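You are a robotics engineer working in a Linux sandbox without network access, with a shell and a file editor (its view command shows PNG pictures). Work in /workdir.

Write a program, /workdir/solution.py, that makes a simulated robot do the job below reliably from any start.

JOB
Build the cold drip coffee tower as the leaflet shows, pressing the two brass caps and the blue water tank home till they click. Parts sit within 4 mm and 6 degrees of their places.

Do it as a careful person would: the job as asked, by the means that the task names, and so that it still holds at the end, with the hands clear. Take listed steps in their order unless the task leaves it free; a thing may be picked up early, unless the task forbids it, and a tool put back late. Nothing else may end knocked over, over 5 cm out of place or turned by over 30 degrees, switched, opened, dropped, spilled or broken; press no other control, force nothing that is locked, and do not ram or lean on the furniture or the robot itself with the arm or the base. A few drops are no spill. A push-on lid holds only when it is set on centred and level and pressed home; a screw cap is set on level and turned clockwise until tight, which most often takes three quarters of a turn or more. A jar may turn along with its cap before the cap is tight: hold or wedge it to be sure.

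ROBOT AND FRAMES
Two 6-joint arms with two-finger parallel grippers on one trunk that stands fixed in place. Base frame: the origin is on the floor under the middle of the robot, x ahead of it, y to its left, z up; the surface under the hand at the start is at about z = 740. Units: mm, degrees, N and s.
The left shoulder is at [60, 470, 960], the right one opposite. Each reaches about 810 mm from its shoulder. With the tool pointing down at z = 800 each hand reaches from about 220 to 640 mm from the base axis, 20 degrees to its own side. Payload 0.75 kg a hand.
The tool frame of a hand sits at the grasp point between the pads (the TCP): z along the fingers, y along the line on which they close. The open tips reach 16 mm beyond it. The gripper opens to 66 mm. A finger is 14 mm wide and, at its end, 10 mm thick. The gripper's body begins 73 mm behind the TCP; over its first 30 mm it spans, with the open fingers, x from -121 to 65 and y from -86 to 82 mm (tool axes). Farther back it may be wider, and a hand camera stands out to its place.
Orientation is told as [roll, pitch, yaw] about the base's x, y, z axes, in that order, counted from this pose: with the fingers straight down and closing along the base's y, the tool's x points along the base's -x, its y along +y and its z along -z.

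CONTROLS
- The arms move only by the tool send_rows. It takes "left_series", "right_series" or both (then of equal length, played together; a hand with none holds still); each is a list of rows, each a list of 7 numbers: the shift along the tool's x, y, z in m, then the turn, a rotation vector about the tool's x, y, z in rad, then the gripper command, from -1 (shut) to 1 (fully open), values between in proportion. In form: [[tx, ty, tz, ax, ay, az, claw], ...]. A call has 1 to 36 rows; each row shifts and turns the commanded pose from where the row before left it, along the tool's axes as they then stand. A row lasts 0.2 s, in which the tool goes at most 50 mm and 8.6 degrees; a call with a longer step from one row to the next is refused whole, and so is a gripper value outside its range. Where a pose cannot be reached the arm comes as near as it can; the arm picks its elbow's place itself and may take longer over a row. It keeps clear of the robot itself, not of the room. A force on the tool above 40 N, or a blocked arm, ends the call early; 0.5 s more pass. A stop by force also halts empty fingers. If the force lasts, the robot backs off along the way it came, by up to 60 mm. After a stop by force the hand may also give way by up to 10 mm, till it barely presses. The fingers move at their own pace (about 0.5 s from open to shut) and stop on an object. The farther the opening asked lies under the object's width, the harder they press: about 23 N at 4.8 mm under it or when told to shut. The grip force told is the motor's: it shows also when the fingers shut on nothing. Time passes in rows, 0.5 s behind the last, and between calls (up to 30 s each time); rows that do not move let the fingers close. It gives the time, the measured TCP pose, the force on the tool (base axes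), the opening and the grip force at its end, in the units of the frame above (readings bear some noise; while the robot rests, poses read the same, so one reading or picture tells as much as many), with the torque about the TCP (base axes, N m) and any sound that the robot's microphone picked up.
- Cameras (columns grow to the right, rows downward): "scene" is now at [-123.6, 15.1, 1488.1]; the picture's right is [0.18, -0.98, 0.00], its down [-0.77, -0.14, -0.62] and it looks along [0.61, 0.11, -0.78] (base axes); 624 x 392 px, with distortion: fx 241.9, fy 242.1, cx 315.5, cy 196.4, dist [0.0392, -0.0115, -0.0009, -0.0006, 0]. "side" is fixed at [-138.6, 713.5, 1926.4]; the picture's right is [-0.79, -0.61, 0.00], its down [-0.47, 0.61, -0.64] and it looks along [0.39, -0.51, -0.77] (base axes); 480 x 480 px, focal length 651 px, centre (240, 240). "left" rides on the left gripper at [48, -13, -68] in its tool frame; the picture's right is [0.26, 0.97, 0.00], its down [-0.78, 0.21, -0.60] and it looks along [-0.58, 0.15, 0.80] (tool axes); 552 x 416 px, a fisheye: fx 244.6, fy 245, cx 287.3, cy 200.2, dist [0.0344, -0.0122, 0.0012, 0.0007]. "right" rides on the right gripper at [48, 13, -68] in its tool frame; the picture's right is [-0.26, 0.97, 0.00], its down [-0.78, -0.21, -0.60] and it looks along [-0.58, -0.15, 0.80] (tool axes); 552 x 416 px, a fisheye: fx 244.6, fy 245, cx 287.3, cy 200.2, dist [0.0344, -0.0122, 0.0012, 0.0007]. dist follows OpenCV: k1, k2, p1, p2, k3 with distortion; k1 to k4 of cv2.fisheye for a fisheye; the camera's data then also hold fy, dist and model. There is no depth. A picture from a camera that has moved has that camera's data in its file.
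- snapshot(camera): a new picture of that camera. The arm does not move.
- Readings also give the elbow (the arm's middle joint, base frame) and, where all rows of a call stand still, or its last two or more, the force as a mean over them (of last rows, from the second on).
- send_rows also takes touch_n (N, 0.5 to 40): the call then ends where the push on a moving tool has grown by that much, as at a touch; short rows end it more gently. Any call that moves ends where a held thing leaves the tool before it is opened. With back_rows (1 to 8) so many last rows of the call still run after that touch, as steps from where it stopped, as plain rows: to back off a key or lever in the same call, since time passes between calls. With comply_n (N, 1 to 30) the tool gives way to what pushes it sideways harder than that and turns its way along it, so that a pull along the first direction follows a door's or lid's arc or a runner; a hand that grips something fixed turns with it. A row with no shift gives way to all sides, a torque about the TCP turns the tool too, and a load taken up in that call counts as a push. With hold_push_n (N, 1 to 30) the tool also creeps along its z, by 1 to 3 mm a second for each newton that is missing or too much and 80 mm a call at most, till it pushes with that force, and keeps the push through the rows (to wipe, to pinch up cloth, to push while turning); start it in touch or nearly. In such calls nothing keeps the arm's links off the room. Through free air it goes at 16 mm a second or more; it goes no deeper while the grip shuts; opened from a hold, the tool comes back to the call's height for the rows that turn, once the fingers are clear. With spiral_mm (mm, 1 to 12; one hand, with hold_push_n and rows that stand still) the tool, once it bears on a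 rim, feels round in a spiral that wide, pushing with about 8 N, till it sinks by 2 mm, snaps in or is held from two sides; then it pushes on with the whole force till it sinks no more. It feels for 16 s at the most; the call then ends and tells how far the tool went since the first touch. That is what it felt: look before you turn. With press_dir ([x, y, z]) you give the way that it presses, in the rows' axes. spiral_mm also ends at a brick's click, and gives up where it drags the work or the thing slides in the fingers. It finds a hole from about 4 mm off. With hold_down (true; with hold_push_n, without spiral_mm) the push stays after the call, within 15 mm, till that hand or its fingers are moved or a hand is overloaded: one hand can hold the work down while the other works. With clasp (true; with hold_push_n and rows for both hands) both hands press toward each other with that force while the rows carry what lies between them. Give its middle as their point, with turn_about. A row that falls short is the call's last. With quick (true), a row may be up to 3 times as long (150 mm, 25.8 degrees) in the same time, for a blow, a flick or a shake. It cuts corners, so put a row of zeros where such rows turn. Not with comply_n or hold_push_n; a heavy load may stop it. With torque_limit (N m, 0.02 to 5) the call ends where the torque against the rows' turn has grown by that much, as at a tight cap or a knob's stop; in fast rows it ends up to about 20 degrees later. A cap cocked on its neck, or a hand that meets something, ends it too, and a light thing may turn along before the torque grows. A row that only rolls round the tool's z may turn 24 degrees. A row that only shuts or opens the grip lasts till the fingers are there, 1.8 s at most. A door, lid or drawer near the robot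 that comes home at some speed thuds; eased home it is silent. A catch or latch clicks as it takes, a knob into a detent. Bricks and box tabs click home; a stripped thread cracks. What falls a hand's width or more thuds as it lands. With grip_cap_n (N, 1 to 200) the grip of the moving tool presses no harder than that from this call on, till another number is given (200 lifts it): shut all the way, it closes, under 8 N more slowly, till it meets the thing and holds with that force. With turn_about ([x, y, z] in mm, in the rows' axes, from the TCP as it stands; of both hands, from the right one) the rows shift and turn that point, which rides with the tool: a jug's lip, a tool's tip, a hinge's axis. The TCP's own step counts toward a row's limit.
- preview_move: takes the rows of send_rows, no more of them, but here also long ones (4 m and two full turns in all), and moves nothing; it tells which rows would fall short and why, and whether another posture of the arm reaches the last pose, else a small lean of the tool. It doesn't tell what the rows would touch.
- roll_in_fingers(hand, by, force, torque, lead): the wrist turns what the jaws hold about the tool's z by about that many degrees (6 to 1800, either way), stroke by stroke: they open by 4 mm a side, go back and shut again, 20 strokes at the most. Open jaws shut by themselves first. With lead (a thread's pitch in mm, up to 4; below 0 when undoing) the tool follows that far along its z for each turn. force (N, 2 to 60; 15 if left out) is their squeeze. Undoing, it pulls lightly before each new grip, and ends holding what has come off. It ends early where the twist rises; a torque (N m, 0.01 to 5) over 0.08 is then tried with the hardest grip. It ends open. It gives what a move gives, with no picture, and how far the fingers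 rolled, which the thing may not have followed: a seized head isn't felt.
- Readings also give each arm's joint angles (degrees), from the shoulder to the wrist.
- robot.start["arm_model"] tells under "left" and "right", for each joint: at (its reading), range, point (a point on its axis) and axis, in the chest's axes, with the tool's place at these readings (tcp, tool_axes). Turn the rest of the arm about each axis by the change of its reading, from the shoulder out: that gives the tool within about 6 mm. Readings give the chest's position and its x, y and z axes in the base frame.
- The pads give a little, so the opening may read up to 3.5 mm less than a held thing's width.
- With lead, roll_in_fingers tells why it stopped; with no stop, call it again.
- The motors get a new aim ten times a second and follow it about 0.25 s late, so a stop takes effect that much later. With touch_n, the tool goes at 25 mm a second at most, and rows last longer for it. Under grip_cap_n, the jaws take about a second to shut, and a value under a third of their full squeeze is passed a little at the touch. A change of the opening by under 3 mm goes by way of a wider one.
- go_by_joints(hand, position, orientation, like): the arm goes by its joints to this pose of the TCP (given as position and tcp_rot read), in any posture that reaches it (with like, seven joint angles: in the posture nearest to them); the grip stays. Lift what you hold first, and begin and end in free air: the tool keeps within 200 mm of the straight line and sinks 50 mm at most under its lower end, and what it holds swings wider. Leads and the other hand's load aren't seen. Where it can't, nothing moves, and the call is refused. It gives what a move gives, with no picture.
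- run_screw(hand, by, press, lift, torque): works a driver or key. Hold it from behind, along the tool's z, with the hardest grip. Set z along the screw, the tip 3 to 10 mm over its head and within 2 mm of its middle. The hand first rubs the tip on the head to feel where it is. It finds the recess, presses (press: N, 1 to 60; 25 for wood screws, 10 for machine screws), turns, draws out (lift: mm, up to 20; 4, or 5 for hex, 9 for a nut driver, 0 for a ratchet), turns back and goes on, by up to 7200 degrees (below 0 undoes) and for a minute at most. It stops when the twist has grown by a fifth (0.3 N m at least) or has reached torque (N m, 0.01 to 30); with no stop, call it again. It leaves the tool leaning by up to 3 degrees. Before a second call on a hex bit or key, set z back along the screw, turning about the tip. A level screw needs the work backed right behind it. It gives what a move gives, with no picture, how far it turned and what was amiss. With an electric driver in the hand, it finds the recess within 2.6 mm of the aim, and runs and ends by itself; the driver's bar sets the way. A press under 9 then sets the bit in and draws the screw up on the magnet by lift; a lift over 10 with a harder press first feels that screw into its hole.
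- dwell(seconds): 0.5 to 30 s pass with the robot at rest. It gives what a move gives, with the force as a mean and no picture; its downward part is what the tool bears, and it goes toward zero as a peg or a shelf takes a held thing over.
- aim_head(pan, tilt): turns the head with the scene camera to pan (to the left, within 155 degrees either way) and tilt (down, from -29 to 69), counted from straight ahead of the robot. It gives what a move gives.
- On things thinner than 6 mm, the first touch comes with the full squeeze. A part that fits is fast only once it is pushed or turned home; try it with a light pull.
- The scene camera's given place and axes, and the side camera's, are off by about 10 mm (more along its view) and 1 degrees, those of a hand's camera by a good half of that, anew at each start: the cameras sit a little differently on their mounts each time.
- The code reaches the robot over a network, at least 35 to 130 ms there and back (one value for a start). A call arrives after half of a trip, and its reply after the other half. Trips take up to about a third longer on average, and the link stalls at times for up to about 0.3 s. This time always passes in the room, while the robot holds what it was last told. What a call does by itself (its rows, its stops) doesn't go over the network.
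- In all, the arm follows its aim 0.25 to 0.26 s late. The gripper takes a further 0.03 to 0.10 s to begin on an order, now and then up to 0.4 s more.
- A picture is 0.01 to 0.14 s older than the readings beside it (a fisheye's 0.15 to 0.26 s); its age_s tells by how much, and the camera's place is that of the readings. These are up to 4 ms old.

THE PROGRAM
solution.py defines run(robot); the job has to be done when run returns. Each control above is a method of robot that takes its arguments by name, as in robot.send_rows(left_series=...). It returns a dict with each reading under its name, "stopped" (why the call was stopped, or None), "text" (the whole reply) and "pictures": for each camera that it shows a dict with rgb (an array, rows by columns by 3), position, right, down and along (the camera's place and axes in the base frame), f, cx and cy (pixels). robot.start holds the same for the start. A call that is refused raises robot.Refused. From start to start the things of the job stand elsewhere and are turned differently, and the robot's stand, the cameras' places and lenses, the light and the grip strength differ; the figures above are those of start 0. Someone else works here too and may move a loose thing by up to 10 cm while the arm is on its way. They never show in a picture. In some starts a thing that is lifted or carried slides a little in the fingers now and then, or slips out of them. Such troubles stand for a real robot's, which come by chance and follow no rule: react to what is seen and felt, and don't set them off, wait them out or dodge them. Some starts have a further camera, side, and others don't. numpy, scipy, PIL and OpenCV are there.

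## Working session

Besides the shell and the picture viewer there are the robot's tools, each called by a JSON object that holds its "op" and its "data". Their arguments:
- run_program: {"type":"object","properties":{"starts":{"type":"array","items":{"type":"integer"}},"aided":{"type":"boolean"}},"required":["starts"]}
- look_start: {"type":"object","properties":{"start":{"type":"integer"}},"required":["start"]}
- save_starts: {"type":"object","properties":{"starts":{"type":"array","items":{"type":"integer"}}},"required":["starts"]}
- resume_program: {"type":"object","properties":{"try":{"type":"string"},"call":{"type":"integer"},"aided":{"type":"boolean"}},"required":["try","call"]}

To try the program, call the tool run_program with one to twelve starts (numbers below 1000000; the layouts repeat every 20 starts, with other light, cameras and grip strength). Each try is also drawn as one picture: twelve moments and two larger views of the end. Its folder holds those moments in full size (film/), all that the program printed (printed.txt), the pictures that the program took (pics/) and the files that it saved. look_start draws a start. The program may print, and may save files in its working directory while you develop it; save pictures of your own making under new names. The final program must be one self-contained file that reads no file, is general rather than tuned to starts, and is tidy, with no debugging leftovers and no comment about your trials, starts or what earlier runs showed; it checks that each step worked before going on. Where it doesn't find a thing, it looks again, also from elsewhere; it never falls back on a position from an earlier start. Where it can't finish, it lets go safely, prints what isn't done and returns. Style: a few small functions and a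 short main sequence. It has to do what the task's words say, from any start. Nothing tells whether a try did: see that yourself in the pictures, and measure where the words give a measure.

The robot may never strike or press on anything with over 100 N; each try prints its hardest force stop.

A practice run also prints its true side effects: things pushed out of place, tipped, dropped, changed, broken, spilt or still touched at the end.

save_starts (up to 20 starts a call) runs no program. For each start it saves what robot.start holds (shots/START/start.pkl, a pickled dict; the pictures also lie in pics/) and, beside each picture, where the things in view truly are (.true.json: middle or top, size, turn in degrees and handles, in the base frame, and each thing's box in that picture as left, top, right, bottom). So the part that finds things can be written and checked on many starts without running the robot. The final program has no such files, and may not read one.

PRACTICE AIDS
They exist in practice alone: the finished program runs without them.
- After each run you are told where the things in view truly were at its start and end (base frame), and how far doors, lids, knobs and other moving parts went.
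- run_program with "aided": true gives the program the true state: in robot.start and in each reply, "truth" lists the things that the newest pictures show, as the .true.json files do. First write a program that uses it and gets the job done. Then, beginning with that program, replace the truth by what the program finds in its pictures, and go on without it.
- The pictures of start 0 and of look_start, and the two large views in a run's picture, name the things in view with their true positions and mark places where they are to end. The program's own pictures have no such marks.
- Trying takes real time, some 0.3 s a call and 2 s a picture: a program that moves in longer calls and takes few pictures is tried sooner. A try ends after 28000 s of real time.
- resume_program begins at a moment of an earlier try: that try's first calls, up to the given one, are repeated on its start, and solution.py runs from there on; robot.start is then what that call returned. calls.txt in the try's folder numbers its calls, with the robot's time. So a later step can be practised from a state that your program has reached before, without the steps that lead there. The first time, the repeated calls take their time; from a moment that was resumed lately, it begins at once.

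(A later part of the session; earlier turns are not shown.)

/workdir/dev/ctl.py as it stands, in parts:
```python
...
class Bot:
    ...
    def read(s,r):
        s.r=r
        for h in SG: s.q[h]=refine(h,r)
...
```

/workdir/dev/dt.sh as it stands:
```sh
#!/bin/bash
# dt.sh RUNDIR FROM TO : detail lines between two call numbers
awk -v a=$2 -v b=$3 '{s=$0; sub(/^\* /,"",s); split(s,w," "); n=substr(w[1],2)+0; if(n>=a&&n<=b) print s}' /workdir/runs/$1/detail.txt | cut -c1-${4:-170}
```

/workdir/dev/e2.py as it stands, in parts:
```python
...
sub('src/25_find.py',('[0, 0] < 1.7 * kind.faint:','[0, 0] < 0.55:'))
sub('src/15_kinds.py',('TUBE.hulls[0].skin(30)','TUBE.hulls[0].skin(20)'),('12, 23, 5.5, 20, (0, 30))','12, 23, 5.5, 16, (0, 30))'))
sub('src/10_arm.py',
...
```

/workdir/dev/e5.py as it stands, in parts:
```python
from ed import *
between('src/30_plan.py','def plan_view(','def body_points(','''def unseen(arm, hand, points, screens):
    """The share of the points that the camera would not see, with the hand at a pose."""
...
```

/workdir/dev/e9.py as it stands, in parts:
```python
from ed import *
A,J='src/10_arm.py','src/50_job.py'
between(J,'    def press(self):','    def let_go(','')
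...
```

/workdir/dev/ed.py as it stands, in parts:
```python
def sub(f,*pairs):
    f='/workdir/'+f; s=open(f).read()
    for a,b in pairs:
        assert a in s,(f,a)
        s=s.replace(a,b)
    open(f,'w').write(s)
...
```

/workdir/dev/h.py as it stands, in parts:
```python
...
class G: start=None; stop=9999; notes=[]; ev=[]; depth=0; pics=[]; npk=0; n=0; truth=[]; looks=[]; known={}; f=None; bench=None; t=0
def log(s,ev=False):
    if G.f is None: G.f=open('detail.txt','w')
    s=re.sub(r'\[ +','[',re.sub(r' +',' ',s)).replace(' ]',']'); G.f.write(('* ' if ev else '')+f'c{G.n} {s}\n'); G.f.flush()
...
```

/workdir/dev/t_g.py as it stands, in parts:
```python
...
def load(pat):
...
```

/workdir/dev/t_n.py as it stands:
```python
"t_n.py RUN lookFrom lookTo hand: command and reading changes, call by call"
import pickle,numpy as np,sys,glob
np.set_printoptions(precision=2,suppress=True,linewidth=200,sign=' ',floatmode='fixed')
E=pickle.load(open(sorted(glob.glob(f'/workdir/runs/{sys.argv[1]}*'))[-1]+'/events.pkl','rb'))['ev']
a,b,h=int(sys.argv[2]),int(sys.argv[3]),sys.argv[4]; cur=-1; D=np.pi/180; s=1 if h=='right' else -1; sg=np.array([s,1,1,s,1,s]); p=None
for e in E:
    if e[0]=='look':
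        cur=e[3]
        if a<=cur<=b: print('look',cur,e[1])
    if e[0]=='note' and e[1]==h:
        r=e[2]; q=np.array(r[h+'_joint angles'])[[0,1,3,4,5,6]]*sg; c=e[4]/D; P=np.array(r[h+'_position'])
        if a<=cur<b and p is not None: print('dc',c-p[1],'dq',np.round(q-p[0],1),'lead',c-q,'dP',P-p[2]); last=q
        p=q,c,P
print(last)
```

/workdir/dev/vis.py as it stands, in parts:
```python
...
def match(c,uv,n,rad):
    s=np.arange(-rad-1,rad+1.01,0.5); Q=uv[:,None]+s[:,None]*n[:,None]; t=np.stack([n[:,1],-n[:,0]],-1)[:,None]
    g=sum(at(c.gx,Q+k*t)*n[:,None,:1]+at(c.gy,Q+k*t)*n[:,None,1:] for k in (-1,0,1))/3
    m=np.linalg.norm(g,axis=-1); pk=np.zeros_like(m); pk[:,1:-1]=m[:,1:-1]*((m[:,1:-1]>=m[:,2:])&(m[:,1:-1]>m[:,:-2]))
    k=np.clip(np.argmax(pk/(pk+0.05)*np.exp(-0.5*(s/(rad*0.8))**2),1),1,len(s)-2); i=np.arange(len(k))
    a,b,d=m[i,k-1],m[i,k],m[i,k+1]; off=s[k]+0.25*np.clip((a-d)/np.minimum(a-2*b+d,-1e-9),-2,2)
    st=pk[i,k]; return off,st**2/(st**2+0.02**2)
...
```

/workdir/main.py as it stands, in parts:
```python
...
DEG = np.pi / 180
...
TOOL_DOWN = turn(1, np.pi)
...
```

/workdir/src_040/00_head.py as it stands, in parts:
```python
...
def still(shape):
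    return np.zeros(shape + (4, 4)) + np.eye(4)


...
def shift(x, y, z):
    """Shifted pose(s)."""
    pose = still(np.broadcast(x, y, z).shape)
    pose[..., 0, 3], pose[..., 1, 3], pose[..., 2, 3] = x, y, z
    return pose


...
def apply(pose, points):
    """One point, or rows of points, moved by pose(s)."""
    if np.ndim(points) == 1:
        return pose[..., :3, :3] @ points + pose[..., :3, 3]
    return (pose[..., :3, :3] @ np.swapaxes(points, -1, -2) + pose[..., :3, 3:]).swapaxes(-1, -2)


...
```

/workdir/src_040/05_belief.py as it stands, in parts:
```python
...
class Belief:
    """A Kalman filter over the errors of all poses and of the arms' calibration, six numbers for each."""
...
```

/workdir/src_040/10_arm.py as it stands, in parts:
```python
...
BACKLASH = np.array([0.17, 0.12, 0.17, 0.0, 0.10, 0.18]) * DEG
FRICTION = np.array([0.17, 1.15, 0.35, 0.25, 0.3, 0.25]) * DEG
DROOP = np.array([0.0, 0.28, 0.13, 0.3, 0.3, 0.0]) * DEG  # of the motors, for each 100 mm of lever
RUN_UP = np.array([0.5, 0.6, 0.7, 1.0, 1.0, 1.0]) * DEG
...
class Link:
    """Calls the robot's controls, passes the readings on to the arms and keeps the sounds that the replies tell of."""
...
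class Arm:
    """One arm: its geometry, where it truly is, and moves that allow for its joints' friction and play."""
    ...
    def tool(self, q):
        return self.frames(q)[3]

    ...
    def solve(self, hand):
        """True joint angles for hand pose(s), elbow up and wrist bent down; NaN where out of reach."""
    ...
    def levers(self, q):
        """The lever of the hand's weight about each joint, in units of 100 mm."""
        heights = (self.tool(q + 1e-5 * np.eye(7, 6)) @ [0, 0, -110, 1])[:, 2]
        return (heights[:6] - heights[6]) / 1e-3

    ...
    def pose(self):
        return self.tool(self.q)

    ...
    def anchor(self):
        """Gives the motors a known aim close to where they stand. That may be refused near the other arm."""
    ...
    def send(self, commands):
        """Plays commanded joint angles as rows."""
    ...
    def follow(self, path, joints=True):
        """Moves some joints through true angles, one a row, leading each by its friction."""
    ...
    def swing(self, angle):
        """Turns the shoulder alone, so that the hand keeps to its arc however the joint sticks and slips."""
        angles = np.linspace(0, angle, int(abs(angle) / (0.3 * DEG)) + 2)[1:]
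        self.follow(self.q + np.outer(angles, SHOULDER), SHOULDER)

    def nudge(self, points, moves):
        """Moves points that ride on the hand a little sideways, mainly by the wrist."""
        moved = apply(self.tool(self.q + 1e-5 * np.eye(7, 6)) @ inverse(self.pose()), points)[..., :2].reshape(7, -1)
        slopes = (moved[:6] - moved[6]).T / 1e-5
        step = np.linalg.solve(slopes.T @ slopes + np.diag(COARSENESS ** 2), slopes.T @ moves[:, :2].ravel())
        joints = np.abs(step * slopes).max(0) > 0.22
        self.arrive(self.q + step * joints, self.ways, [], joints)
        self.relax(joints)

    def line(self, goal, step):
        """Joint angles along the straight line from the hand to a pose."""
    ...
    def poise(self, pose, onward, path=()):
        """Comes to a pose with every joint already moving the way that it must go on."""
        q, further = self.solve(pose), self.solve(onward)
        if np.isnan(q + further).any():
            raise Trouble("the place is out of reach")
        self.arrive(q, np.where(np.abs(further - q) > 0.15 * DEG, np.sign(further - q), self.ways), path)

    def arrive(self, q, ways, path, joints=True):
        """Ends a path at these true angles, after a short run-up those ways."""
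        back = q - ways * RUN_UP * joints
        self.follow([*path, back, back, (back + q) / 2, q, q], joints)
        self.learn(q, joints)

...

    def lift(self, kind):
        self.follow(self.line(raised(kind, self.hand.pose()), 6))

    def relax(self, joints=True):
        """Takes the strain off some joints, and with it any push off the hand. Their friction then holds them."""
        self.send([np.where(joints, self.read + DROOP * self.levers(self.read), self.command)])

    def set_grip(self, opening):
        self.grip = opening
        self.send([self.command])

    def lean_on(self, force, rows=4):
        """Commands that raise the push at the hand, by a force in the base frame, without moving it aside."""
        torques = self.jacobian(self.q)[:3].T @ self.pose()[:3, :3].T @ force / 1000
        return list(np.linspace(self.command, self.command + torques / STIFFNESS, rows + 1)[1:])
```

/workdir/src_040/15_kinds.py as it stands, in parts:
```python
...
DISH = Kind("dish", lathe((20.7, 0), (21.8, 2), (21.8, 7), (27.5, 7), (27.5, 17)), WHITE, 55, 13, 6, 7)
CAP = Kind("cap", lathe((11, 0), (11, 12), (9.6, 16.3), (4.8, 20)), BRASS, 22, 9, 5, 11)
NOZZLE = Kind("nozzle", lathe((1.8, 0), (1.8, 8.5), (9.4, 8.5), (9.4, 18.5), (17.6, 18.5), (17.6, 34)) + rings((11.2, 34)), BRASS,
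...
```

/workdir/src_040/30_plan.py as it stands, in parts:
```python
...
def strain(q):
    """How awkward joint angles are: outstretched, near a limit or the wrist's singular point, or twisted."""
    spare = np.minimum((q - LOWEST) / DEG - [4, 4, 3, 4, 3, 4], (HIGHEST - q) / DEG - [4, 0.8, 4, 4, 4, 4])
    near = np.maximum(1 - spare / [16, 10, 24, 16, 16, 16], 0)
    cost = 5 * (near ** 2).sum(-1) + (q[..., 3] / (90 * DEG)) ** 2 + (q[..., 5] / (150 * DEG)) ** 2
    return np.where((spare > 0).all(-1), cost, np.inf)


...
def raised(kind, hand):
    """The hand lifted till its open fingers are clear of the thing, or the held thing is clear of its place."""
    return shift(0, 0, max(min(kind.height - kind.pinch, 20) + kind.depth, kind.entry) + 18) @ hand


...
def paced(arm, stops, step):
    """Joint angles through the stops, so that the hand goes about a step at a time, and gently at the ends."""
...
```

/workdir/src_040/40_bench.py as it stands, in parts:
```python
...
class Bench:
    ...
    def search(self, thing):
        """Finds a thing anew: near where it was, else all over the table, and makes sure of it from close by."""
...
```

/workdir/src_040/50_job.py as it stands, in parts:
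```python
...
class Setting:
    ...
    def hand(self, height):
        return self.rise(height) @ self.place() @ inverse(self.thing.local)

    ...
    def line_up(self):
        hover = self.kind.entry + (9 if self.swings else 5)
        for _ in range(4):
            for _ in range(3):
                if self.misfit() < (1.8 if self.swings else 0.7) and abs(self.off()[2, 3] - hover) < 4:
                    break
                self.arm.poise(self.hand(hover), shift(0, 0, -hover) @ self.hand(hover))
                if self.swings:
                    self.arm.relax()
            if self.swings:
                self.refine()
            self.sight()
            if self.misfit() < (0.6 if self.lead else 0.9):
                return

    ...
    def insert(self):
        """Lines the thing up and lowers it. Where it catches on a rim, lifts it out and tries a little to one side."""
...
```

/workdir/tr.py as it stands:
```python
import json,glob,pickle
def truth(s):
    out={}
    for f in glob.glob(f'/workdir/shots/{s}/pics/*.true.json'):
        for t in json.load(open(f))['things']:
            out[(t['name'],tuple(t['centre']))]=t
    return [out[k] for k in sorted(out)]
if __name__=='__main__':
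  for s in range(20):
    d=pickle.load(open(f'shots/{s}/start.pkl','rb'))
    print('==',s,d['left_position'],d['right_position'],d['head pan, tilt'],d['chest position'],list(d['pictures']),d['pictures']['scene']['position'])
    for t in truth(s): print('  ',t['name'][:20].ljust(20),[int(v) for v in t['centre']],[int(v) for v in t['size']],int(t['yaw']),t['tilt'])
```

```bash
cd /workdir/dev; export OPENBLAS_NUM_THREADS=1; cat > st.py <<'EOF'
"st.py RUN [v]: per-setting statistics"
import sys,glob,pickle,re,numpy as np
from collections import defaultdict
S=defaultdict(list)
for d in sorted(sum((glob.glob(f'/workdir/runs/{p}*') for p in sys.argv[1].split(',')),[])):
    L=pickle.load(open(d+'/log.pkl','rb')); cur=None
    for l in open(d+'/detail.txt'):
        l=l.lstrip('* '); m=re.match(r'c(\d+) take ([a-z ]+?) (left|right) cost ([\d.]+) (RELAY)?',l)
        if m: cur=dict(run=d.split('/')[-1],kind=m[2],h=m[3],cost=float(m[4]),relay=bool(m[5]),c0=int(m[1]),n=0,pre=[],post=[],c1=None,over=0); continue
        m=re.match(r'c(\d+) L(\d+) (\w+) (\w) ',l)
        if not m or not cur: continue
        mis=re.search(r'mis ([\d.]+)',l); mis=float(mis[1]) if mis else None
        if m[3]=='come_over': cur['over']+=1
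        if m[3]=='take': cur['ct']=int(m[1])
        if m[3]=='line_up': cur['last']=mis
        if m[3]=='enter': cur['n']+=1; cur['pre'].append(cur['last']); cur['post'].append(mis); cur['q']=np.degrees(L[int(m[2])]['q'])
        if m[3]=='check': cur['c1']=int(m[1]); S[cur['kind']+('*' if cur['relay'] else '')].append(cur); cur=None
for k,R in S.items():
    print(f"{k:12} n{len(R):3} take calls {np.mean([r['ct']-r['c0'] for r in R]):.0f} set calls {np.mean([r['c1']-r['ct'] for r in R]):.0f} max {max(r['c1']-r['ct'] for r in R)} attempts {np.bincount([r['n'] for r in R])[1:]} pre {np.percentile(sum((r['pre'] for r in R),[]),[50,90]).round(1)} post {np.percentile(sum((r['post'] for r in R),[]),[50,90]).round(1)}")
if len(sys.argv)>2:
    for k,R in S.items():
        for r in R:
            if r['n']>1 or r['c1']-r['ct']>60: print(r['run'],k,r['h'],'cost',r['cost'],f"c{r['ct']}-{r['c1']}",'tries',r['n'],'q',r['q'].round().astype(int),r['pre'][:5],r['post'][:5])
EOF
python3 st.py 040 v
```

```text
beaker       n 10 take calls 10 set calls 19 max 27 attempts [10] pre [0.5 0.8] post [1.  1.4]
dark post    n 20 take calls 11 set calls 18 max 28 attempts [19  1] pre [0.6 0.8] post [0.4 0.9]
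dark shelf   n 10 take calls 10 set calls 27 max 61 attempts [9 0 1] pre [0.5 0.8] post [1.  1.9]
funnel       n 10 take calls 11 set calls 16 max 21 attempts [10] pre [0.3 0.6] post [0.9 1.1]
filter       n 10 take calls 14 set calls 19 max 32 attempts [10] pre [0.4 0.5] post [0.8 1.5]
dish         n 10 take calls 11 set calls 17 max 20 attempts [10] pre [0.6 0.8] post [0.9 1.4]
pale post    n 20 take calls 11 set calls 18 max 30 attempts [20] pre [0.5 0.7] post [0.5 0.8]
pale shelf   n 10 take calls 11 set calls 61 max 180 attempts [7 2 1] pre [0.4 1.1] post [1. 2.]
cap          n 22 take calls 11 set calls 27 max 82 attempts [19  2  1] pre [0.4 0.8] post [0.8 1.8]
tank*        n  1 take calls 11 set calls 17 max 17 attempts [1] pre [0.6 0.6] post [0.9 0.9]
nozzle       n 10 take calls 11 set calls 31 max 70 attempts [10] pre [0.5 0.7] post [0.7 1.5]
tank         n 10 take calls 10 set calls 49 max 205 attempts [9 0 1] pre [0.5 4.1] post [0.9 5.1]
lid          n 10 take calls 11 set calls 18 max 27 attempts [10] pre [0.5 0.7] post [0.7 1.1]
dish*        n  2 take calls 10 set calls 16 max 16 attempts [2] pre [0.6 0.8] post [1.2 1.4]
dark post*   n  2 take calls 10 set calls 16 max 16 attempts [2] pre [0.4 0.5] post [1.  1.1]
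pale post*   n  2 take calls 12 set calls 16 max 17 attempts [2] pre [0.4 0.6] post [1. 1.]
filter*      n  1 take calls 11 set calls 15 max 15 attempts [1] pre [0.6 0.6] post [0.8 0.8]
lid*         n  1 take calls 12 set calls 15 max 15 attempts [1] pre [0.2 0.2] post [0.3 0.3]
040_start285 dark post left cost 1.4 c135-163 tries 2 q [-63  59  46  17  33 -23] [0.2, 0.7] [1.3, 0.9]
040_start294 dark shelf right cost 5.9 c141-202 tries 3 q [ 51  53  38   0  89 -91] [0.5, 0.3, 0.7] [1.9, 2.5, 1.2]
040_start281 pale shelf right cost 6.0 c309-368 tries 2 q [ 53  37  56  18  65 -42] [0.4, 0.3] [0.9, 0.8]
040_start285 pale shelf right cost 4.5 c398-476 tries 2 q [36 37 53  0 91 39] [0.3, 0.2] [1.9, 1.7]
040_start286 pale shelf right cost 5.3 c342-522 tries 3 q [ 46  37  56  15  74 -51] [1.3, 2.2, 0.5] [2.0, 2.9, 2.0]
040_start291 pale shelf right cost 5.0 c332-397 tries 1 q [ 52  36  57 -12  79  58] [0.5] [0.6]
040_start280 cap right cost 6.3 c403-443 tries 2 q [42 32 60  0 88 42] [0.2, 0.4] [0.5, 0.3]
040_start280 cap right cost 8.3 c460-502 tries 2 q [ 51  36  56   4  62 -10] [0.5, 0.9] [0.1, 0.9]
040_start286 cap right cost 6.2 c564-641 tries 3 q [46 36 54 -1 89 -4] [0.4, 0.8, 0.5] [1.6, 1.7, 1.2]
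040_start294 cap right cost 8.0 c677-759 tries 1 q [44 39 50 -1 78  4] [1.2] [2.3]
040_start294 nozzle right cost 4.3 c772-842 tries 1 q [50 37 52  0 77  0] [0.5] [2.0]
040_start281 tank right cost 1.2 c502-581 tries 1 q [59 34 53  0 65 -1] [1.5] [1.2]
040_start294 tank right cost 0.9 c854-1059 tries 3 q [50 29 60  0 68  0] [4.4, 4.9, 0.4] [5.5, 7.4, 0.8]
```

```bash
cd /workdir/dev; ./dt.sh 040_start281 365 400 170 | grep -v "come_over" | head -14; ./dt.sh 040_start291 420 450 170 | grep -v "come_over" | head -12;  ./dt.sh 040_start284 555 590 170 | head -14
```

```text
c368 L153 check r j0.4/0.2 pale shelf 0.88/289 d1.3/0.2 e[6.6 2.2 -0.] lean 0.2/0 foot 201 off [0.7 0.3 -0.6] mis 0.8
c369 L154 check l j0.1/0.1 pale shelf 0.83/225 d0.5/0.3 e[6.7 2.5 -0.4] lean 0.4/0 foot 201 off [0.3 0.4 -0.9] mis 0.6
c369 == cap t678.8 cpu77
c369 take cap left cost 7.2 at [537.4 82.9 739.8] lean 0 hand tilt 11/11
c379 L158 grip l j0.4/0.1 cap 0.87/166 d0.1/0.0 e[8. 2.9 -0.2] lean 0.0/0 foot 0 rel [-1.7 -0.6 -1.9] [-0. -0.1 -0.] op 43.6 F[0. -0. 3.]
c382 L159 take l j0.5/0.0 cap 0.76/137 d0.7/0.1 e[6.6 3.6 -5.9] lean 0.6/2 foot 36 rel [-1.9 0. -3.3] [0.1 0.2 -0.4] op 21.4 F[5. -3. -5.]
c382 PRINT cap: the hand has no room there
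c384 L160 recover l j1.4/0.4 cap 0.78/134 d1.5/0.3 e[8.2 3.7 -1.9] lean 0.8/1 foot 64 op 21.0 F[-0. 0. -6.]
c387 L161 change_view l j1.9/0.1 cap 0.73/137 d2.1/0.1 e[7.7 2.7 -1.4] lean 0.1/1 foot 36 off [1.2 -0.4 30.6] mis 1.3 op 21.0 F[-3. 3. 2.]
c388 L162 change_view r j3.5/0.3 cap 0.28/12 d0.1/0.0 e[7.7 2.7 -0.3] lean 0.1/1 foot 36 off [1.3 -0.3 30.7] mis 1.3
c390 L163 line_up l j0.2/0.1 cap 0.74/132 d0.2/0.1 e[8.2 1.9 0.5] lean 0.2/1 foot 20 off [-0.1 0.2 15.5] mis 0.2 op 21.0 F[-6. 5. 3.]
c391 L164 line_up r j0.1/0.0 cap 0.00/0 d0.0/0.0 e[8.2 1.9 0.5] lean 0.2/1 foot 20 off [-0.1 0.2 15.5] mis 0.3
c393 L165 enter l j0.2/0.0 cap 0.75/130 d0.1/0.0 e[7.2 1.8 0.2] lean 0.0/1 foot 9 off [0.8 -0.2 4.2] mis 0.8 op 21.0 F[-1. 2. 3.]
c395 L166 seat l j0.1/0.0 cap 0.75/130 d0.1/0.0 e[7.2 2.1 -1.3] lean 0.2/1 foot 4 off [1.2 0.4 -1.3] mis 1.2 op 21.0 F[3. -1. 3.]
c420 L173 line_up l j0.5/0.1 cap 0.45/27 d0.6/0.1 e[3. 1.1 2.2] lean 1.9/2 foot 226 off [0. -0.6 18.2] mis 0.6
c422 L174 enter r j0.2/0.0 cap 0.68/146 d0.1/0.0 e[2.7 0.1 2.5] lean 0.5/1 foot 213 off [-0.4 -0.8 5.5] mis 0.9 op 21.1 F[-2. -2. 1.]
c423 TEXT heard: snap
c424 L175 seat r j0.5/0.1 cap 0.68/142 d0.2/0.2 e[3. 0.2 2.] lean 0.2/0 foot 210 off [-0.3 -0.7 2.] mis 0.7 op 21.1 F[-1. -1. 6.]
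c428 L176 check r j0.7/0.1 cap 0.80/113 d0.2/0.0 e[3.3 1.1 -0.] lean 0.3/0 foot 210 off [0.1 0.3 -0.] mis 0.3 op 43.9 F[-8. -12. -6.]
c429 L177 check l j0.5/0.1 cap 0.47/46 d1.1/0.1 e[3. 0.7 1.] lean 0.4/0 foot 210 off [-0.2 -0.1 1.] mis 0.2
c429 == cap t771.1 cpu75
c429 take cap right cost 8.1 at [455.1 -168.4 740.] lean 0 hand tilt 20/20
c436 L180 grip r j1.7/0.1 cap 0.82/180 d0.3/0.0 e[4.4 0.5 0.] lean 0.0/0 foot 0 rel [-0.5 -0.1 -0.9] [0.1 -0.3 -0.2] op 43.9 F[1. 2. 4.]
c439 L181 take r j1.9/0.2 cap 0.73/136 d2.1/0.3 e[4. 0.6 -1.7] lean 0.4/0 foot 35 rel [-1.5 0. -1.9] [-0.1 -0.1 -0.2] op 20.5 F[-1. 0. -7.]
c439 PRINT cap: the hand has no room there
c441 L182 recover r j0.9/0.3 cap 0.66/135 d0.7/0.1 e[4.5 0.6 -0.9] lean 0.7/1 foot 67 op 20.5 F[-0. -0. -6.]
c555 L225 line_up l j0.4/0.1 nozzle 0.71/60 d0.1/0.0 e[-1. 0.8 0.4] lean 1.7/1 foot 207 off [0.2 -0.1 17.3] mis 0.2
c557 L226 enter r j0.2/0.0 nozzle 0.82/203 d0.1/0.0 e[-0.7 -0.1 0.7] lean 0.1/0 foot 193 off [0.4 0.5 2.7] mis 0.7 op 34.9 F[-5. -6. -2.]
c559 L227 seat r j0.1/0.0 nozzle 0.80/159 d0.2/0.0 e[-1.1 0.3 1.] lean 0.1/0 foot 191 off [0.7 -0.3 1.] mis 0.8 op 34.9 F[0. 1. 4.]
c563 L228 check r j1.3/0.1 nozzle 0.84/134 d0.4/0.2 e[-0.5 0.7 0.] lean 0.4/0 foot 191 off [1.2 -0.2 0.] mis 1.3 op 57.8 F[-11. -10. -5.]
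c564 L229 check l j0.2/0.0 nozzle 0.73/65 d0.4/0.0 e[-0.6 0.5 0.4] lean 0.4/0 foot 191 off [1.1 -0. 0.4] mis 1.1
c564 == tank t1045.7 cpu86
c564 take tank right cost 19.9 at [316.3 -459.1 769.5] lean 89 hand tilt 21/70
c567 L230 come_over r j1.2/0.3 tank 0.74/547 d0.6/0.9 e[-2.5 -0.5 2.3] lean 89.5/90 foot -12 rel [12.8 -10.1 44.5] [0.1 -1.1 -1.1]
c569 L231 come_over r j0.2/0.1 tank 0.75/549 d0.6/0.4 e[-2.5 -0.5 2.6] lean 89.8/90 foot -12 rel [14.2 -9.1 44.2] [0.2 -0.4 -0.3]
c570 TEXT right hand out of reach, approached as far as the arm can: row 8 (row 8: the arm would meet the robot's body; short by 4.0 mm and 0.0 degrees)
c571 PRINT tank: the hand fell short
c573 take tank right cost 24.4 at [316.1 -458.5 770.4] lean 90 hand tilt 28/70
c575 L232 come_over r j0.9/0.3 tank 0.74/551 d1.3/0.1 e[-3.1 -1. 1.5] lean 89.8/90 foot -12 rel [16.9 -15.9 42.1] [-0.3 0. -0.1]
c577 L233 grip r j2.6/0.3 tank 0.71/591 d0.4/0.1 e[-3. -0.6 1.6] lean 89.7/90 foot -12 rel [0.1 2.2 1.7] [-0.1 0.3 -0.2]
```

```bash
cd /workdir/dev; export OPENBLAS_NUM_THREADS=1; cat > /tmp/e3.py <<'EOF'
import sys; sys.path.insert(0,'/workdir/dev')
from ed import *
sub('src/10_arm.py',('FRICTION = np.array([0.17, 1.15, 0.35, 0.25, 0.3, 0.25]) * DEG','FRICTION = np.array([0.18, 1.1, 0.4, 0.15, 0.26, 0.2]) * DEG'),
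('DROOP = np.array([0.0, 0.28, 0.13, 0.3, 0.3, 0.0]) * DEG','DROOP = np.array([0.0, 0.28, 0.12, 0.6, 0.4, 0.0]) * DEG'))
sub('src/15_kinds.py',('BRASS, 22, 9, 5, 11)','BRASS, 22, 10.5, 5, 11)'))
EOF
python3 /tmp/e3.py; cd ..; python3 build.py; cat > solution.py <<'EOF'
import sys; sys.path[:0]=['/workdir/dev','/workdir']
import h,pickle
from h import *
def job(robot):
    link=Link(robot); belief=Belief(); arm=Arm(link,'right',belief); left=Arm(link,'left',belief); link.arms=[arm,left]; left.anchor()
    left.follow(paced(left,np.array([left.q,left.solve(shift(320,470,1050)@TOOL_DOWN)]),30)); arm.anchor(); rng=np.random.default_rng(int(abs(robot.start['right_position'][0])*10)); out=[]
    def ease(j): arm.send([arm.command-arm.ways*FRICTION*j])
    big=np.arange(6)<3
    after_poise=dict(A=lambda:arm.relax(),B=lambda:0,C=lambda:ease(1),D=lambda:ease(big),E=lambda:arm.relax(big))
    for q0,two in (([50,29,60,0,68,0],0),([46,37,56,15,74,-51],1),([36,30,68,0,80,39],1)):
        P=arm.tool(np.array(q0)*DEG); P[2,3]=975; arm.follow(paced(arm,np.array([arm.q,arm.solve(shift(0,0,25)@P)]),30))
        own=np.outer([1,-1],[72*two,0,0])+[0,0,10]
        for trial in range(3):
            for v in 'ABCDE':
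                goal=shift(*rng.normal(0,1.5,2),0)@P; want=apply(goal,own); n0=G.n
                err=lambda:want-apply(arm.hand.pose(),own); size=lambda:norm(err()[:,:2],axis=1).max()
                for _ in range(3):
                    arm.poise(goal,shift(0,0,-25)@goal); after_poise[v]()
                    if size()<1.8: break
                e0=size(); k=0; relax=arm.relax
                arm.relax=relax if v=='A' else ease if v=='C' else lambda j:0
                while k<6 and size()>.5: arm.nudge(apply(arm.hand.pose(),own),err()); k+=1
                del arm.relax
                e1=size(); p=apply(arm.hand.pose(),own); r0=arm.read.copy(); arm.swing(16/550); d=apply(arm.hand.pose(),own)-p
                out.append(dict(v=v,two=two,e0=e0,k=k,e1=e1,d=d,calls=G.n-n0,dq=arm.read-r0,q=r0)); arm.swing(-30/550)
    pickle.dump(out,open('exp.pkl','wb'))
def run(robot): h.run(robot,job)
EOF
```

```text
(no output)
```

{"op": "run_program", "data": {"starts": [294,286,281,290], "aided": true}}

```text
start 294: the program ran to its end; ended at 787 s after 472 calls; force stops 0; side effects: none; picture: runs/041_start294/film.png
truly, at the start (base frame, mm): coffee tower base middle [422.0, -30.0, 759.0], turned 142.0 degrees; dark tower post middle [556.0, 327.0, 811.0], turned -90.0 degrees; pale tower post middle [556.0, 211.0, 802.0], turned -90.0 degrees; dark tower post middle [556.0, 269.0, 811.0], turned -90.0 degrees; pale tower post middle [556.0, 153.0, 802.0], turned -90.0 degrees; dark tower shelf middle [482.0, -367.0, 758.0], turned -84.0 degrees; pale tower shelf middle [572.0, -359.0, 758.0], turned -84.0 degrees; small glass beaker middle [429.0, 132.0, 775.0], turned 141.0 degrees; amber coffee funnel middle [383.0, 279.0, 770.0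], turned 36.0 degrees; steel filter disc middle [484.0, 289.0, 754.0], turned 17.0 degrees; white drip dish middle [448.0, 403.0, 748.0], turned 163.0 degrees; brass drip nozzle middle [553.0, -198.0, 757.0], turned 20.0 degrees; wooden tank lid middle [650.0, 247.0, 753.0], turned 72.0 degrees; brass post cap middle [336.0, -215.0, 750.0], turned 61.0 degrees; brass post cap middle [290.0, -188.0, 750.0], turned -75.0 degrees; blue water tank middle [312.0, -373.0, 776.0], turned -23.0 degrees
truly, at the end (base frame, mm): coffee tower base middle [422.0, -30.0, 759.0], turned 142.0 degrees; dark tower post middle [556.0, 327.0, 811.0], turned -90.0 degrees; pale tower post middle [556.0, 211.0, 802.0], turned -90.0 degrees; dark tower post middle [556.0, 269.0, 811.0], turned -90.0 degrees; pale tower post middle [556.0, 153.0, 802.0], turned -90.0 degrees; dark tower shelf middle [482.0, -367.0, 758.0], turned -84.0 degrees; pale tower shelf middle [572.0, -359.0, 758.0], turned -84.0 degrees; small glass beaker middle [429.0, 132.0, 775.0], turned 141.0 degrees; amber coffee funnel middle [383.0, 279.0, 770.0], turned 36.0 degrees; steel filter disc middle [484.0, 289.0, 754.0], turned 17.0 degrees; white drip dish middle [448.0, 403.0, 748.0], turned 163.0 degrees; brass drip nozzle middle [553.0, -198.0, 757.0], turned 20.0 degrees; wooden tank lid middle [650.0, 247.0, 753.0], turned 72.0 degrees; brass post cap middle [336.0, -215.0, 750.0], turned 61.0 degrees; brass post cap middle [290.0, -188.0, 750.0], turned -75.0 degrees; blue water tank middle [312.0, -373.0, 776.0], turned -23.0 degrees

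start 286: the program ran to its end; ended at 746 s after 468 calls; force stops 0; side effects: none; picture: runs/041_start286/film.png
truly, at the start (base frame, mm): coffee tower base middle [428.0, -21.0, 759.0], turned -85.0 degrees; dark tower post middle [483.0, 314.0, 811.0], turned -89.0 degrees; pale tower post middle [485.0, 198.0, 802.0], turned -89.0 degrees; dark tower post middle [484.0, 256.0, 811.0], turned -89.0 degrees; pale tower post middle [486.0, 140.0, 802.0], turned -89.0 degrees; dark tower shelf middle [489.0, -367.0, 758.0], turned -96.0 degrees; pale tower shelf middle [578.0, -375.0, 758.0], turned -96.0 degrees; small glass beaker middle [579.0, 43.0, 775.0], turned 31.0 degrees; amber coffee funnel middle [386.0, 157.0, 770.0], turned 57.0 degrees; steel filter disc middle [335.0, 409.0, 754.0], turned 61.0 degrees; white drip dish middle [636.0, 233.0, 748.0], turned 168.0 degrees; brass drip nozzle middle [304.0, -86.0, 757.0], turned 102.0 degrees; wooden tank lid middle [468.0, 443.0, 753.0], turned -12.0 degrees; brass post cap middle [323.0, 79.0, 750.0], turned -162.0 degrees; brass post cap middle [401.0, -430.0, 750.0], turned -22.0 degrees; blue water tank middle [284.0, -369.0, 768.0], turned -33.0 degrees
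truly, at the end (base frame, mm): coffee tower base middle [428.0, -21.0, 759.0], turned -85.0 degrees; dark tower post middle [483.0, 314.0, 811.0], turned -89.0 degrees; pale tower post middle [485.0, 198.0, 802.0], turned -89.0 degrees; dark tower post middle [484.0, 256.0, 811.0], turned -89.0 degrees; pale tower post middle [486.0, 140.0, 802.0], turned -89.0 degrees; dark tower shelf middle [489.0, -367.0, 758.0], turned -96.0 degrees; pale tower shelf middle [578.0, -375.0, 758.0], turned -96.0 degrees; small glass beaker middle [579.0, 43.0, 775.0], turned 31.0 degrees; amber coffee funnel middle [386.0, 157.0, 770.0], turned 57.0 degrees; steel filter disc middle [335.0, 409.0, 754.0], turned 61.0 degrees; white drip dish middle [636.0, 233.0, 748.0], turned 168.0 degrees; brass drip nozzle middle [304.0, -86.0, 757.0], turned 102.0 degrees; wooden tank lid middle [468.0, 443.0, 753.0], turned -12.0 degrees; brass post cap middle [323.0, 79.0, 750.0], turned -162.0 degrees; brass post cap middle [401.0, -430.0, 750.0], turned -22.0 degrees; blue water tank middle [284.0, -369.0, 768.0], turned -33.0 degrees

start 281: the program ran to its end; ended at 649 s after 378 calls; force stops 0; side effects: none; picture: runs/041_start281/film.png
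truly, at the start (base frame, mm): coffee tower base middle [369.0, 48.0, 759.0], turned -89.0 degrees; dark tower post middle [684.0, 285.0, 811.0], turned -115.0 degrees; pale tower post middle [635.0, 179.0, 802.0], turned -115.0 degrees; dark tower post middle [660.0, 232.0, 811.0], turned -115.0 degrees; pale tower post middle [611.0, 127.0, 802.0], turned -115.0 degrees; dark tower shelf middle [472.0, -329.0, 758.0], turned -85.0 degrees; pale tower shelf middle [562.0, -321.0, 758.0], turned -85.0 degrees; small glass beaker middle [395.0, -154.0, 775.0], turned -90.0 degrees; amber coffee funnel middle [586.0, 22.0, 770.0], turned 172.0 degrees; steel filter disc middle [379.0, 245.0, 754.0], turned -4.0 degrees; white drip dish middle [314.0, -152.0, 748.0], turned -92.0 degrees; brass drip nozzle middle [502.0, -97.0, 757.0], turned 140.0 degrees; wooden tank lid middle [482.0, 254.0, 753.0], turned 80.0 degrees; brass post cap middle [530.0, 79.0, 750.0], turned 172.0 degrees; brass post cap middle [493.0, -153.0, 750.0], turned 77.0 degrees; blue water tank middle [287.0, -288.0, 776.0], turned -41.0 degrees
truly, at the end (base frame, mm): coffee tower base middle [369.0, 48.0, 759.0], turned -89.0 degrees; dark tower post middle [684.0, 285.0, 811.0], turned -115.0 degrees; pale tower post middle [635.0, 179.0, 802.0], turned -115.0 degrees; dark tower post middle [660.0, 232.0, 811.0], turned -115.0 degrees; pale tower post middle [611.0, 127.0, 802.0], turned -115.0 degrees; dark tower shelf middle [472.0, -329.0, 758.0], turned -85.0 degrees; pale tower shelf middle [562.0, -321.0, 758.0], turned -85.0 degrees; small glass beaker middle [395.0, -154.0, 775.0], turned -90.0 degrees; amber coffee funnel middle [586.0, 22.0, 770.0], turned 172.0 degrees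; steel filter disc middle [379.0, 245.0, 754.0], turned -4.0 degrees; white drip dish middle [314.0, -152.0, 748.0], turned -92.0 degrees; brass drip nozzle middle [502.0, -97.0, 757.0], turned 140.0 degrees; wooden tank lid middle [482.0, 254.0, 753.0], turned 80.0 degrees; brass post cap middle [530.0, 79.0, 750.0], turned 172.0 degrees; brass post cap middle [493.0, -153.0, 750.0], turned 77.0 degrees; blue water tank middle [287.0, -288.0, 776.0], turned -41.0 degrees

start 290: the program ran to its end; ended at 742 s after 462 calls; force stops 0; side effects: none; picture: runs/041_start290/film.png
truly, at the start (base frame, mm): coffee tower base middle [384.0, -84.0, 759.0], turned 34.0 degrees; dark tower post middle [570.0, 326.0, 811.0], turned -90.0 degrees; pale tower post middle [570.0, 210.0, 802.0], turned -90.0 degrees; dark tower post middle [570.0, 268.0, 811.0], turned -90.0 degrees; pale tower post middle [570.0, 152.0, 802.0], turned -90.0 degrees; dark tower shelf middle [504.0, -358.0, 758.0], turned -89.0 degrees; pale tower shelf middle [594.0, -356.0, 758.0], turned -89.0 degrees; small glass beaker middle [379.0, 316.0, 775.0], turned 123.0 degrees; amber coffee funnel middle [365.0, 129.0, 770.0], turned -30.0 degrees; steel filter disc middle [451.0, 99.0, 754.0], turned -20.0 degrees; white drip dish middle [547.0, 81.0, 748.0], turned 88.0 degrees; brass drip nozzle middle [485.0, -225.0, 757.0], turned 165.0 degrees; wooden tank lid middle [676.0, 200.0, 753.0], turned 129.0 degrees; brass post cap middle [564.0, -11.0, 750.0], turned -91.0 degrees; brass post cap middle [350.0, -224.0, 750.0], turned 23.0 degrees; blue water tank middle [329.0, -361.0, 776.0], turned 105.0 degrees
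truly, at the end (base frame, mm): coffee tower base middle [384.0, -84.0, 759.0], turned 34.0 degrees; dark tower post middle [570.0, 326.0, 811.0], turned -90.0 degrees; pale tower post middle [570.0, 210.0, 802.0], turned -90.0 degrees; dark tower post middle [570.0, 268.0, 811.0], turned -90.0 degrees; pale tower post middle [570.0, 152.0, 802.0], turned -90.0 degrees; dark tower shelf middle [504.0, -358.0, 758.0], turned -89.0 degrees; pale tower shelf middle [594.0, -356.0, 758.0], turned -89.0 degrees; small glass beaker middle [379.0, 316.0, 775.0], turned 123.0 degrees; amber coffee funnel middle [365.0, 129.0, 770.0], turned -30.0 degrees; steel filter disc middle [451.0, 99.0, 754.0], turned -20.0 degrees; white drip dish middle [547.0, 81.0, 748.0], turned 88.0 degrees; brass drip nozzle middle [485.0, -225.0, 757.0], turned 165.0 degrees; wooden tank lid middle [676.0, 200.0, 753.0], turned 129.0 degrees; brass post cap middle [564.0, -11.0, 750.0], turned -91.0 degrees; brass post cap middle [350.0, -224.0, 750.0], turned 23.0 degrees; blue water tank middle [329.0, -361.0, 776.0], turned 105.0 degrees
```

```bash
cd /workdir/dev; cat > t_e.py <<'EOF'
import pickle,glob,sys,numpy as np
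np.set_printoptions(precision=2,suppress=True,linewidth=200)
R=sum((pickle.load(open(f,'rb')) for f in glob.glob(f'/workdir/runs/{sys.argv[1]}*/exp.pkl')),[])
for two in(0,1):
  for v in sorted({r['v'] for r in R}):
    S=[r for r in R if r['v']==v and r['two']==two]; d=np.array([np.linalg.norm(r['d'][:,:2],axis=1).max() for r in S]); dq=np.degrees([r['dq'] for r in S])
    print(two,v,len(S),'calls %.1f'%np.mean([r['calls'] for r in S]),'e0 %.2f'%np.mean([r['e0'] for r in S]),'k %.1f'%np.mean([r['k'] for r in S]),'e1',np.percentile([r['e1'] for r in S],[50,90]),'drift',np.percentile(d,[50,90]),'dq mean',dq.mean(0),'sd',dq.std(0))
EOF
python3 t_e.py 041
```

```text
0 A 12 calls 7.8 e0 0.98 k 2.1 e1 [0.34 1.08] drift [0.89 1.5 ] dq mean [-0.    1.64  0.01  0.01 -0.01  0.  ] sd [0.02 0.12 0.19 0.12 0.19 0.04]
0 B 12 calls 5.4 e0 0.87 k 3.0 e1 [0.44 0.83] drift [1.04 1.89] dq mean [ 0.    1.66  0.13  0.1  -0.22 -0.03] sd [0.04 0.13 0.2  0.15 0.27 0.12]
0 C 12 calls 7.0 e0 0.85 k 1.8 e1 [0.32 0.54] drift [0.84 1.73] dq mean [-0.    1.66  0.1   0.08 -0.13  0.01] sd [0.03 0.15 0.13 0.12 0.25 0.04]
0 D 12 calls 7.5 e0 1.23 k 3.8 e1 [0.3 0.5] drift [0.89 1.61] dq mean [-0.02  1.67  0.02  0.1  -0.24 -0.03] sd [0.02 0.15 0.14 0.11 0.21 0.06]
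0 E 12 calls 8.5 e0 1.11 k 4.0 e1 [0.47 1.29] drift [1.08 1.68] dq mean [-0.01  1.69  0.03  0.09 -0.27 -0.  ] sd [0.02 0.13 0.17 0.12 0.16 0.03]
1 A 24 calls 13.6 e0 1.35 k 4.6 e1 [0.51 2.38] drift [1.2  2.43] dq mean [ 0.    1.61  0.12 -0.01 -0.02  0.07] sd [0.03 0.19 0.22 0.11 0.17 0.15]
1 B 24 calls 6.5 e0 1.17 k 4.2 e1 [0.51 1.29] drift [1.23 1.82] dq mean [-0.02  1.54  0.19  0.03 -0.39 -0.02] sd [0.03 0.16 0.27 0.18 0.25 0.21]
1 C 24 calls 10.1 e0 1.00 k 3.5 e1 [0.44 0.58] drift [0.98 1.69] dq mean [-0.    1.62  0.09  0.02 -0.04  0.  ] sd [0.03 0.15 0.19 0.11 0.23 0.06]
1 D 24 calls 7.9 e0 1.20 k 4.0 e1 [0.48 1.31] drift [1.56 1.83] dq mean [-0.    1.6   0.14 -0.   -0.34 -0.05] sd [0.03 0.18 0.21 0.18 0.19 0.2 ]
1 E 24 calls 9.5 e0 1.43 k 4.7 e1 [0.51 1.56] drift [1.72 2.53] dq mean [ 0.01  1.6   0.18  0.06 -0.44 -0.02] sd [0.03 0.2  0.27 0.21 0.25 0.09]
```

```bash
cd /workdir/dev; python3 - <<'EOF'
import pickle,numpy as np
np.set_printoptions(precision=1,suppress=True,linewidth=200)
L=pickle.load(open('/workdir/runs/040_start294/log.pkl','rb'))
for i in (162,166,174,175,192,193): print(i,np.degrees(L[i]['q']),np.degrees(L[i]['read']))
EOF
grep "take pale shelf" ../runs/040_*/detail.txt | cut -c9-150; cat p2.py | head -30
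```

```text
162 [49.7 39.4 43.3  0.9 85.1 87.8] [49.1 39.4 43.4  0.8 87.1 84.6]
166 [50.4 43.  41.  -0.3 87.4 87.9] [49.9 42.8 41.5 -0.4 89.2 84.7]
174 [50.3 46.3 36.8  0.5 91.1 87.7] [49.8 46.3 37.3  0.4 92.9 84.5]
175 [50.3 46.8 36.9  0.5 90.6 87.6] [49.7 46.8 37.4  0.4 92.4 84.4]
192 [ 51.5  52.6  24.1  -3.2 100.9  88.6] [ 51.   52.6  24.5  -3.3 102.7  85.4]
193 [ 51.5  54.4  22.9  -3.3 101.4  88.6] [ 51.   54.4  23.4  -3.4 103.2  85.4]
040_start278/detail.txt:c337 take pale shelf right cost 4.8 at [583.3 -394.7 754.] lean 0 hand tilt 7/7
040_start280/detail.txt:c344 take pale shelf right cost 4.8 at [603.9 -342.5 754.1] lean 0 hand tilt 14/14
040_start281/detail.txt:c299 take pale shelf right cost 6.0 at [571.2 -317.1 753.6] lean 0 hand tilt 28/28
040_start284/detail.txt:c402 take pale shelf right cost 4.3 at [586.7 -375.2 754.1] lean 0 hand tilt 0/0
040_start285/detail.txt:c389 take pale shelf right cost 4.5 at [586.6 -376.4 753.8] lean 0 hand tilt 0/0
040_start286/detail.txt:c332 take pale shelf right cost 5.3 at [576.6 -374. 754.] lean 0 hand tilt 21/21
040_start289/detail.txt:c414 take pale shelf right cost 5.5 at [555.9 -478.5 753.9] lean 0 hand tilt 21/21
040_start290/detail.txt:c317 take pale shelf right cost 4.2 at [594.6 -354.3 753.9] lean 0 hand tilt 0/0
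040_start291/detail.txt:c322 take pale shelf right cost 5.0 at [632. -414.8 754.] lean 0 hand tilt 14/14
040_start294/detail.txt:c360 take pale shelf right cost 6.5 at [578.4 -356.4 754.] lean 0 hand tilt 8/8
040_start294/detail.txt:c582 take pale shelf left cost 0.2 at [425.8 -25.2 941.] lean 1 hand tilt 27/28
"planner stats on the 20 layouts (true poses)"
import sys,pickle,time; sys.path[:0]=['/workdir/dev','/workdir']
import main
from main import *
from tr import truth
from h import kname,KINDS
class Fake:
    def __init__(s,st): s.start=st
def bench_of(s):
    b=Bench(Fake(pickle.load(open(f'/workdir/shots/{s}/start.pkl','rb')))); b.table=(np.array([260,-620]),np.array([804,516]))
    for t in truth(s):
        k=KINDS.get(kname(t['name']))
        if not k: continue
        P=shift(*t['centre'])@turn(2,t['yaw']*DEG)@turn(1,t['tilt']*DEG)@shift(0,0,-k.height/2); th=Thing(b.belief,k); th.put(None,P); b.things.append(th)
        if k is BASE: b.base=th; th.placed=True; th.put(None,shift(*P[:2,3],TABLE)@turn(2,yaw_of(P)))
    return b
def bring(b,things,plan):
    th,c=min(((t,plan(t)) for t in things),key=lambda p:p[1].cost); relay=isinstance(c.goal,Spot); k=th.kind.name
    if not c.arm: out.append(f'{k}:FAIL{th.pose()[:2,3].round()}'); th.placed=True; return th
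    if relay or c.cost>11: out.append(f"{k[0]}{k[-3:]}:{'R'*relay}{c.cost:.0f}")
    th.put(None,c.goal.pose()); th.placed=not relay; return th
main.bring=bring; import h; h.checkpoint=lambda *a:0; h.log=lambda *a:0
for s in map(int,sys.argv[1:]):
    b=bench_of(s); out=[]; t0=time.time(); make_room(b); out.append('|')
    for st in STEPS:
        if any(t.kind is st[0] and not t.placed for t in b.things):
            S=Site(b,*st); S.pose=lambda:b.base.pose()@shift(st[3],0,st[1]); main.fit_part(b,st[0],S)
        else: out.append(st[0].name+':unseen')
    print(s,' '.join(out),round(time.time()-t0),flush=True)
```

```bash
cd /workdir/dev; ls ../runs/040_start286/ | grep -v "^ck"; tail -3 ../runs/040_start286/calls.txt | cut -c1-200; python3 - <<'EOF'
import pickle
L=pickle.load(open('/workdir/runs/040_start286/log.pkl','rb'))
print(L[-1]['truth'][:2])
EOF
```

```text
calls.txt
detail.txt
events.pkl
film
film.png
log.pkl
pics
printed.txt
shots0.pkl
shots1.pkl
shots2.pkl
solution.py
739 1208.7 s snapshot
740 1215.3 s send_rows
741 1220.3 s send_rows
[{'name': 'coffee tower base', 'centre': [428.0, -21.0, 759.0], 'size': [200.0, 110.0, 38.0], 'yaw': -85.0, 'tilt': 0, 'foot_top_z': [740.0, 778.0]}, {'name': 'dark tower post', 'centre': [422.0, 51.0, 819.0], 'size': [21.0, 21.0, 119.0], 'yaw': -82.0, 'tilt': 0, 'foot_top_z': [760.0, 879.0]}]
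```

```bash
cd /workdir/dev; cat > fe.py <<'EOF'
"fe.py RUNS: final errors of the parts, from the base's axis and from what they rest on (last truth seen)"
import sys,glob,pickle,numpy as np
from collections import defaultdict
def kname(n):
    w=n.split()
    if w[1]=='tower' and w[0] in('dark','pale'): return w[0]+' '+w[2]
    return 'filter' if 'filter' in n else w[-1]
PAR={'beaker':'base','dark shelf':'base','funnel':'dark shelf','filter':'funnel','dish':'funnel','pale shelf':'base','nozzle':'pale shelf','tank':'nozzle','lid':'tank'}
A,B,T=defaultdict(list),defaultdict(list),defaultdict(list)
for d in sorted(sum((glob.glob(f'/workdir/runs/{p}*') for p in sys.argv[1].split(',')),[])):
    last={}
    for l in pickle.load(open(d+'/log.pkl','rb')):
        for t in l['truth']: last[kname(t['name'])]=t
    if last['lid']['centre'][2]<1000: continue
    for k,p in PAR.items():
        c=np.array(last[k]['centre'][:2]); A[k].append(np.linalg.norm(c-last['base']['centre'][:2])); B[k].append(np.linalg.norm(c-last[p]['centre'][:2])); T[k].append(last[k]['tilt'])
for k in PAR: print(f'{k:11} n{len(A[k])} from base mean {np.mean(A[k]):.1f} top',np.sort(A[k])[-4:].round(1),f'from parent mean {np.mean(B[k]):.1f} top',np.sort(B[k])[-4:].round(1),'tilt max',max(T[k]))
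EOF
python3 fe.py 037,040
```

```text
beaker      n17 from base mean 1.1 top [1.4 1.4 1.4 2. ] from parent mean 1.1 top [1.4 1.4 1.4 2. ] tilt max 0
dark shelf  n17 from base mean 0.5 top [1. 1. 1. 1.] from parent mean 0.5 top [1. 1. 1. 1.] tilt max 0
funnel      n17 from base mean 1.2 top [1.4 1.4 2.  2. ] from parent mean 1.1 top [1.4 1.4 1.4 1.4] tilt max 0
filter      n17 from base mean 1.4 top [2.2 2.2 2.2 2.8] from parent mean 1.2 top [1.4 1.4 2.  2.2] tilt max 0
dish        n17 from base mean 1.4 top [2.  2.2 2.2 3. ] from parent mean 0.9 top [1.4 1.4 1.4 1.4] tilt max 0
pale shelf  n17 from base mean 0.8 top [1.  1.4 1.4 1.4] from parent mean 0.8 top [1.  1.4 1.4 1.4] tilt max 0
nozzle      n17 from base mean 1.2 top [1.4 1.4 2.  2.2] from parent mean 0.7 top [1. 1. 1. 1.] tilt max 0
tank        n17 from base mean 1.2 top [1.4 1.4 2.  2.2] from parent mean 0.0 top [0. 0. 0. 0.] tilt max 0
lid         n17 from base mean 1.6 top [2.  2.2 2.2 3.2] from parent mean 0.9 top [1.4 1.4 1.4 2. ] tilt max 0
```

```bash
cd /workdir/dev; export OPENBLAS_NUM_THREADS=1; cat > /tmp/e4.py <<'EOF'
import sys; sys.path.insert(0,'/workdir/dev')
from ed import *
sub('src/10_arm.py',('''        self.arrive(self.q + step * joints, self.ways, [], joints)
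        self.relax(joints)
''','''        self.arrive(self.q + step * joints, self.ways, [], joints)
        self.ease(joints)
'''),
('''    def lift(self, kind):
        self.follow(self.line(raised(kind, self.hand.pose()), 6))

    def relax(self, joints=True):
        """Takes the strain off some joints, and with it any push off the hand. Their friction then holds them."""
        self.send([np.where(joints, self.read + DROOP * self.levers(self.read), self.command)])
''','''    def lift(self, kind):
        """Takes the hand straight up or, at the end of its reach, up on the shoulder's arc."""
        ends = np.array([self.hand.pose(), raised(kind, self.hand.pose())])
        if np.isnan(self.solve(ends)).any():
            self.swing(-np.ptp(ends[:, 2, 3]) / norm(ends[0, :2, 3] - self.shoulder[:2]))
        else:
            self.follow(self.line(ends[1], 6))

    def ease(self, joints=True):
        """Takes back the lead by which some joints were moved, so that their friction holds them still."""
        self.send([self.command - self.ways * FRICTION * joints])

    def relax(self):
        """Takes any push off the hand."""
        self.send([self.read + DROOP * self.levers(self.read)])
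'''))
sub('src/50_job.py',('''                if self.swings:
                    self.arm.relax()
''','''                if self.swings:
                    self.arm.ease()
'''))
sub('src/30_plan.py',('[16, 10, 24, 16, 16, 16]','[16, 10, 28, 16, 16, 16]'))
EOF
python3 /tmp/e4.py; cd ..; python3 build.py; cat > solution.py <<'EOF'
import sys; sys.path[:0]=['/workdir/dev','/workdir']
from h import run,G
G.stop=1400
EOF
```

```text
(no output)
```

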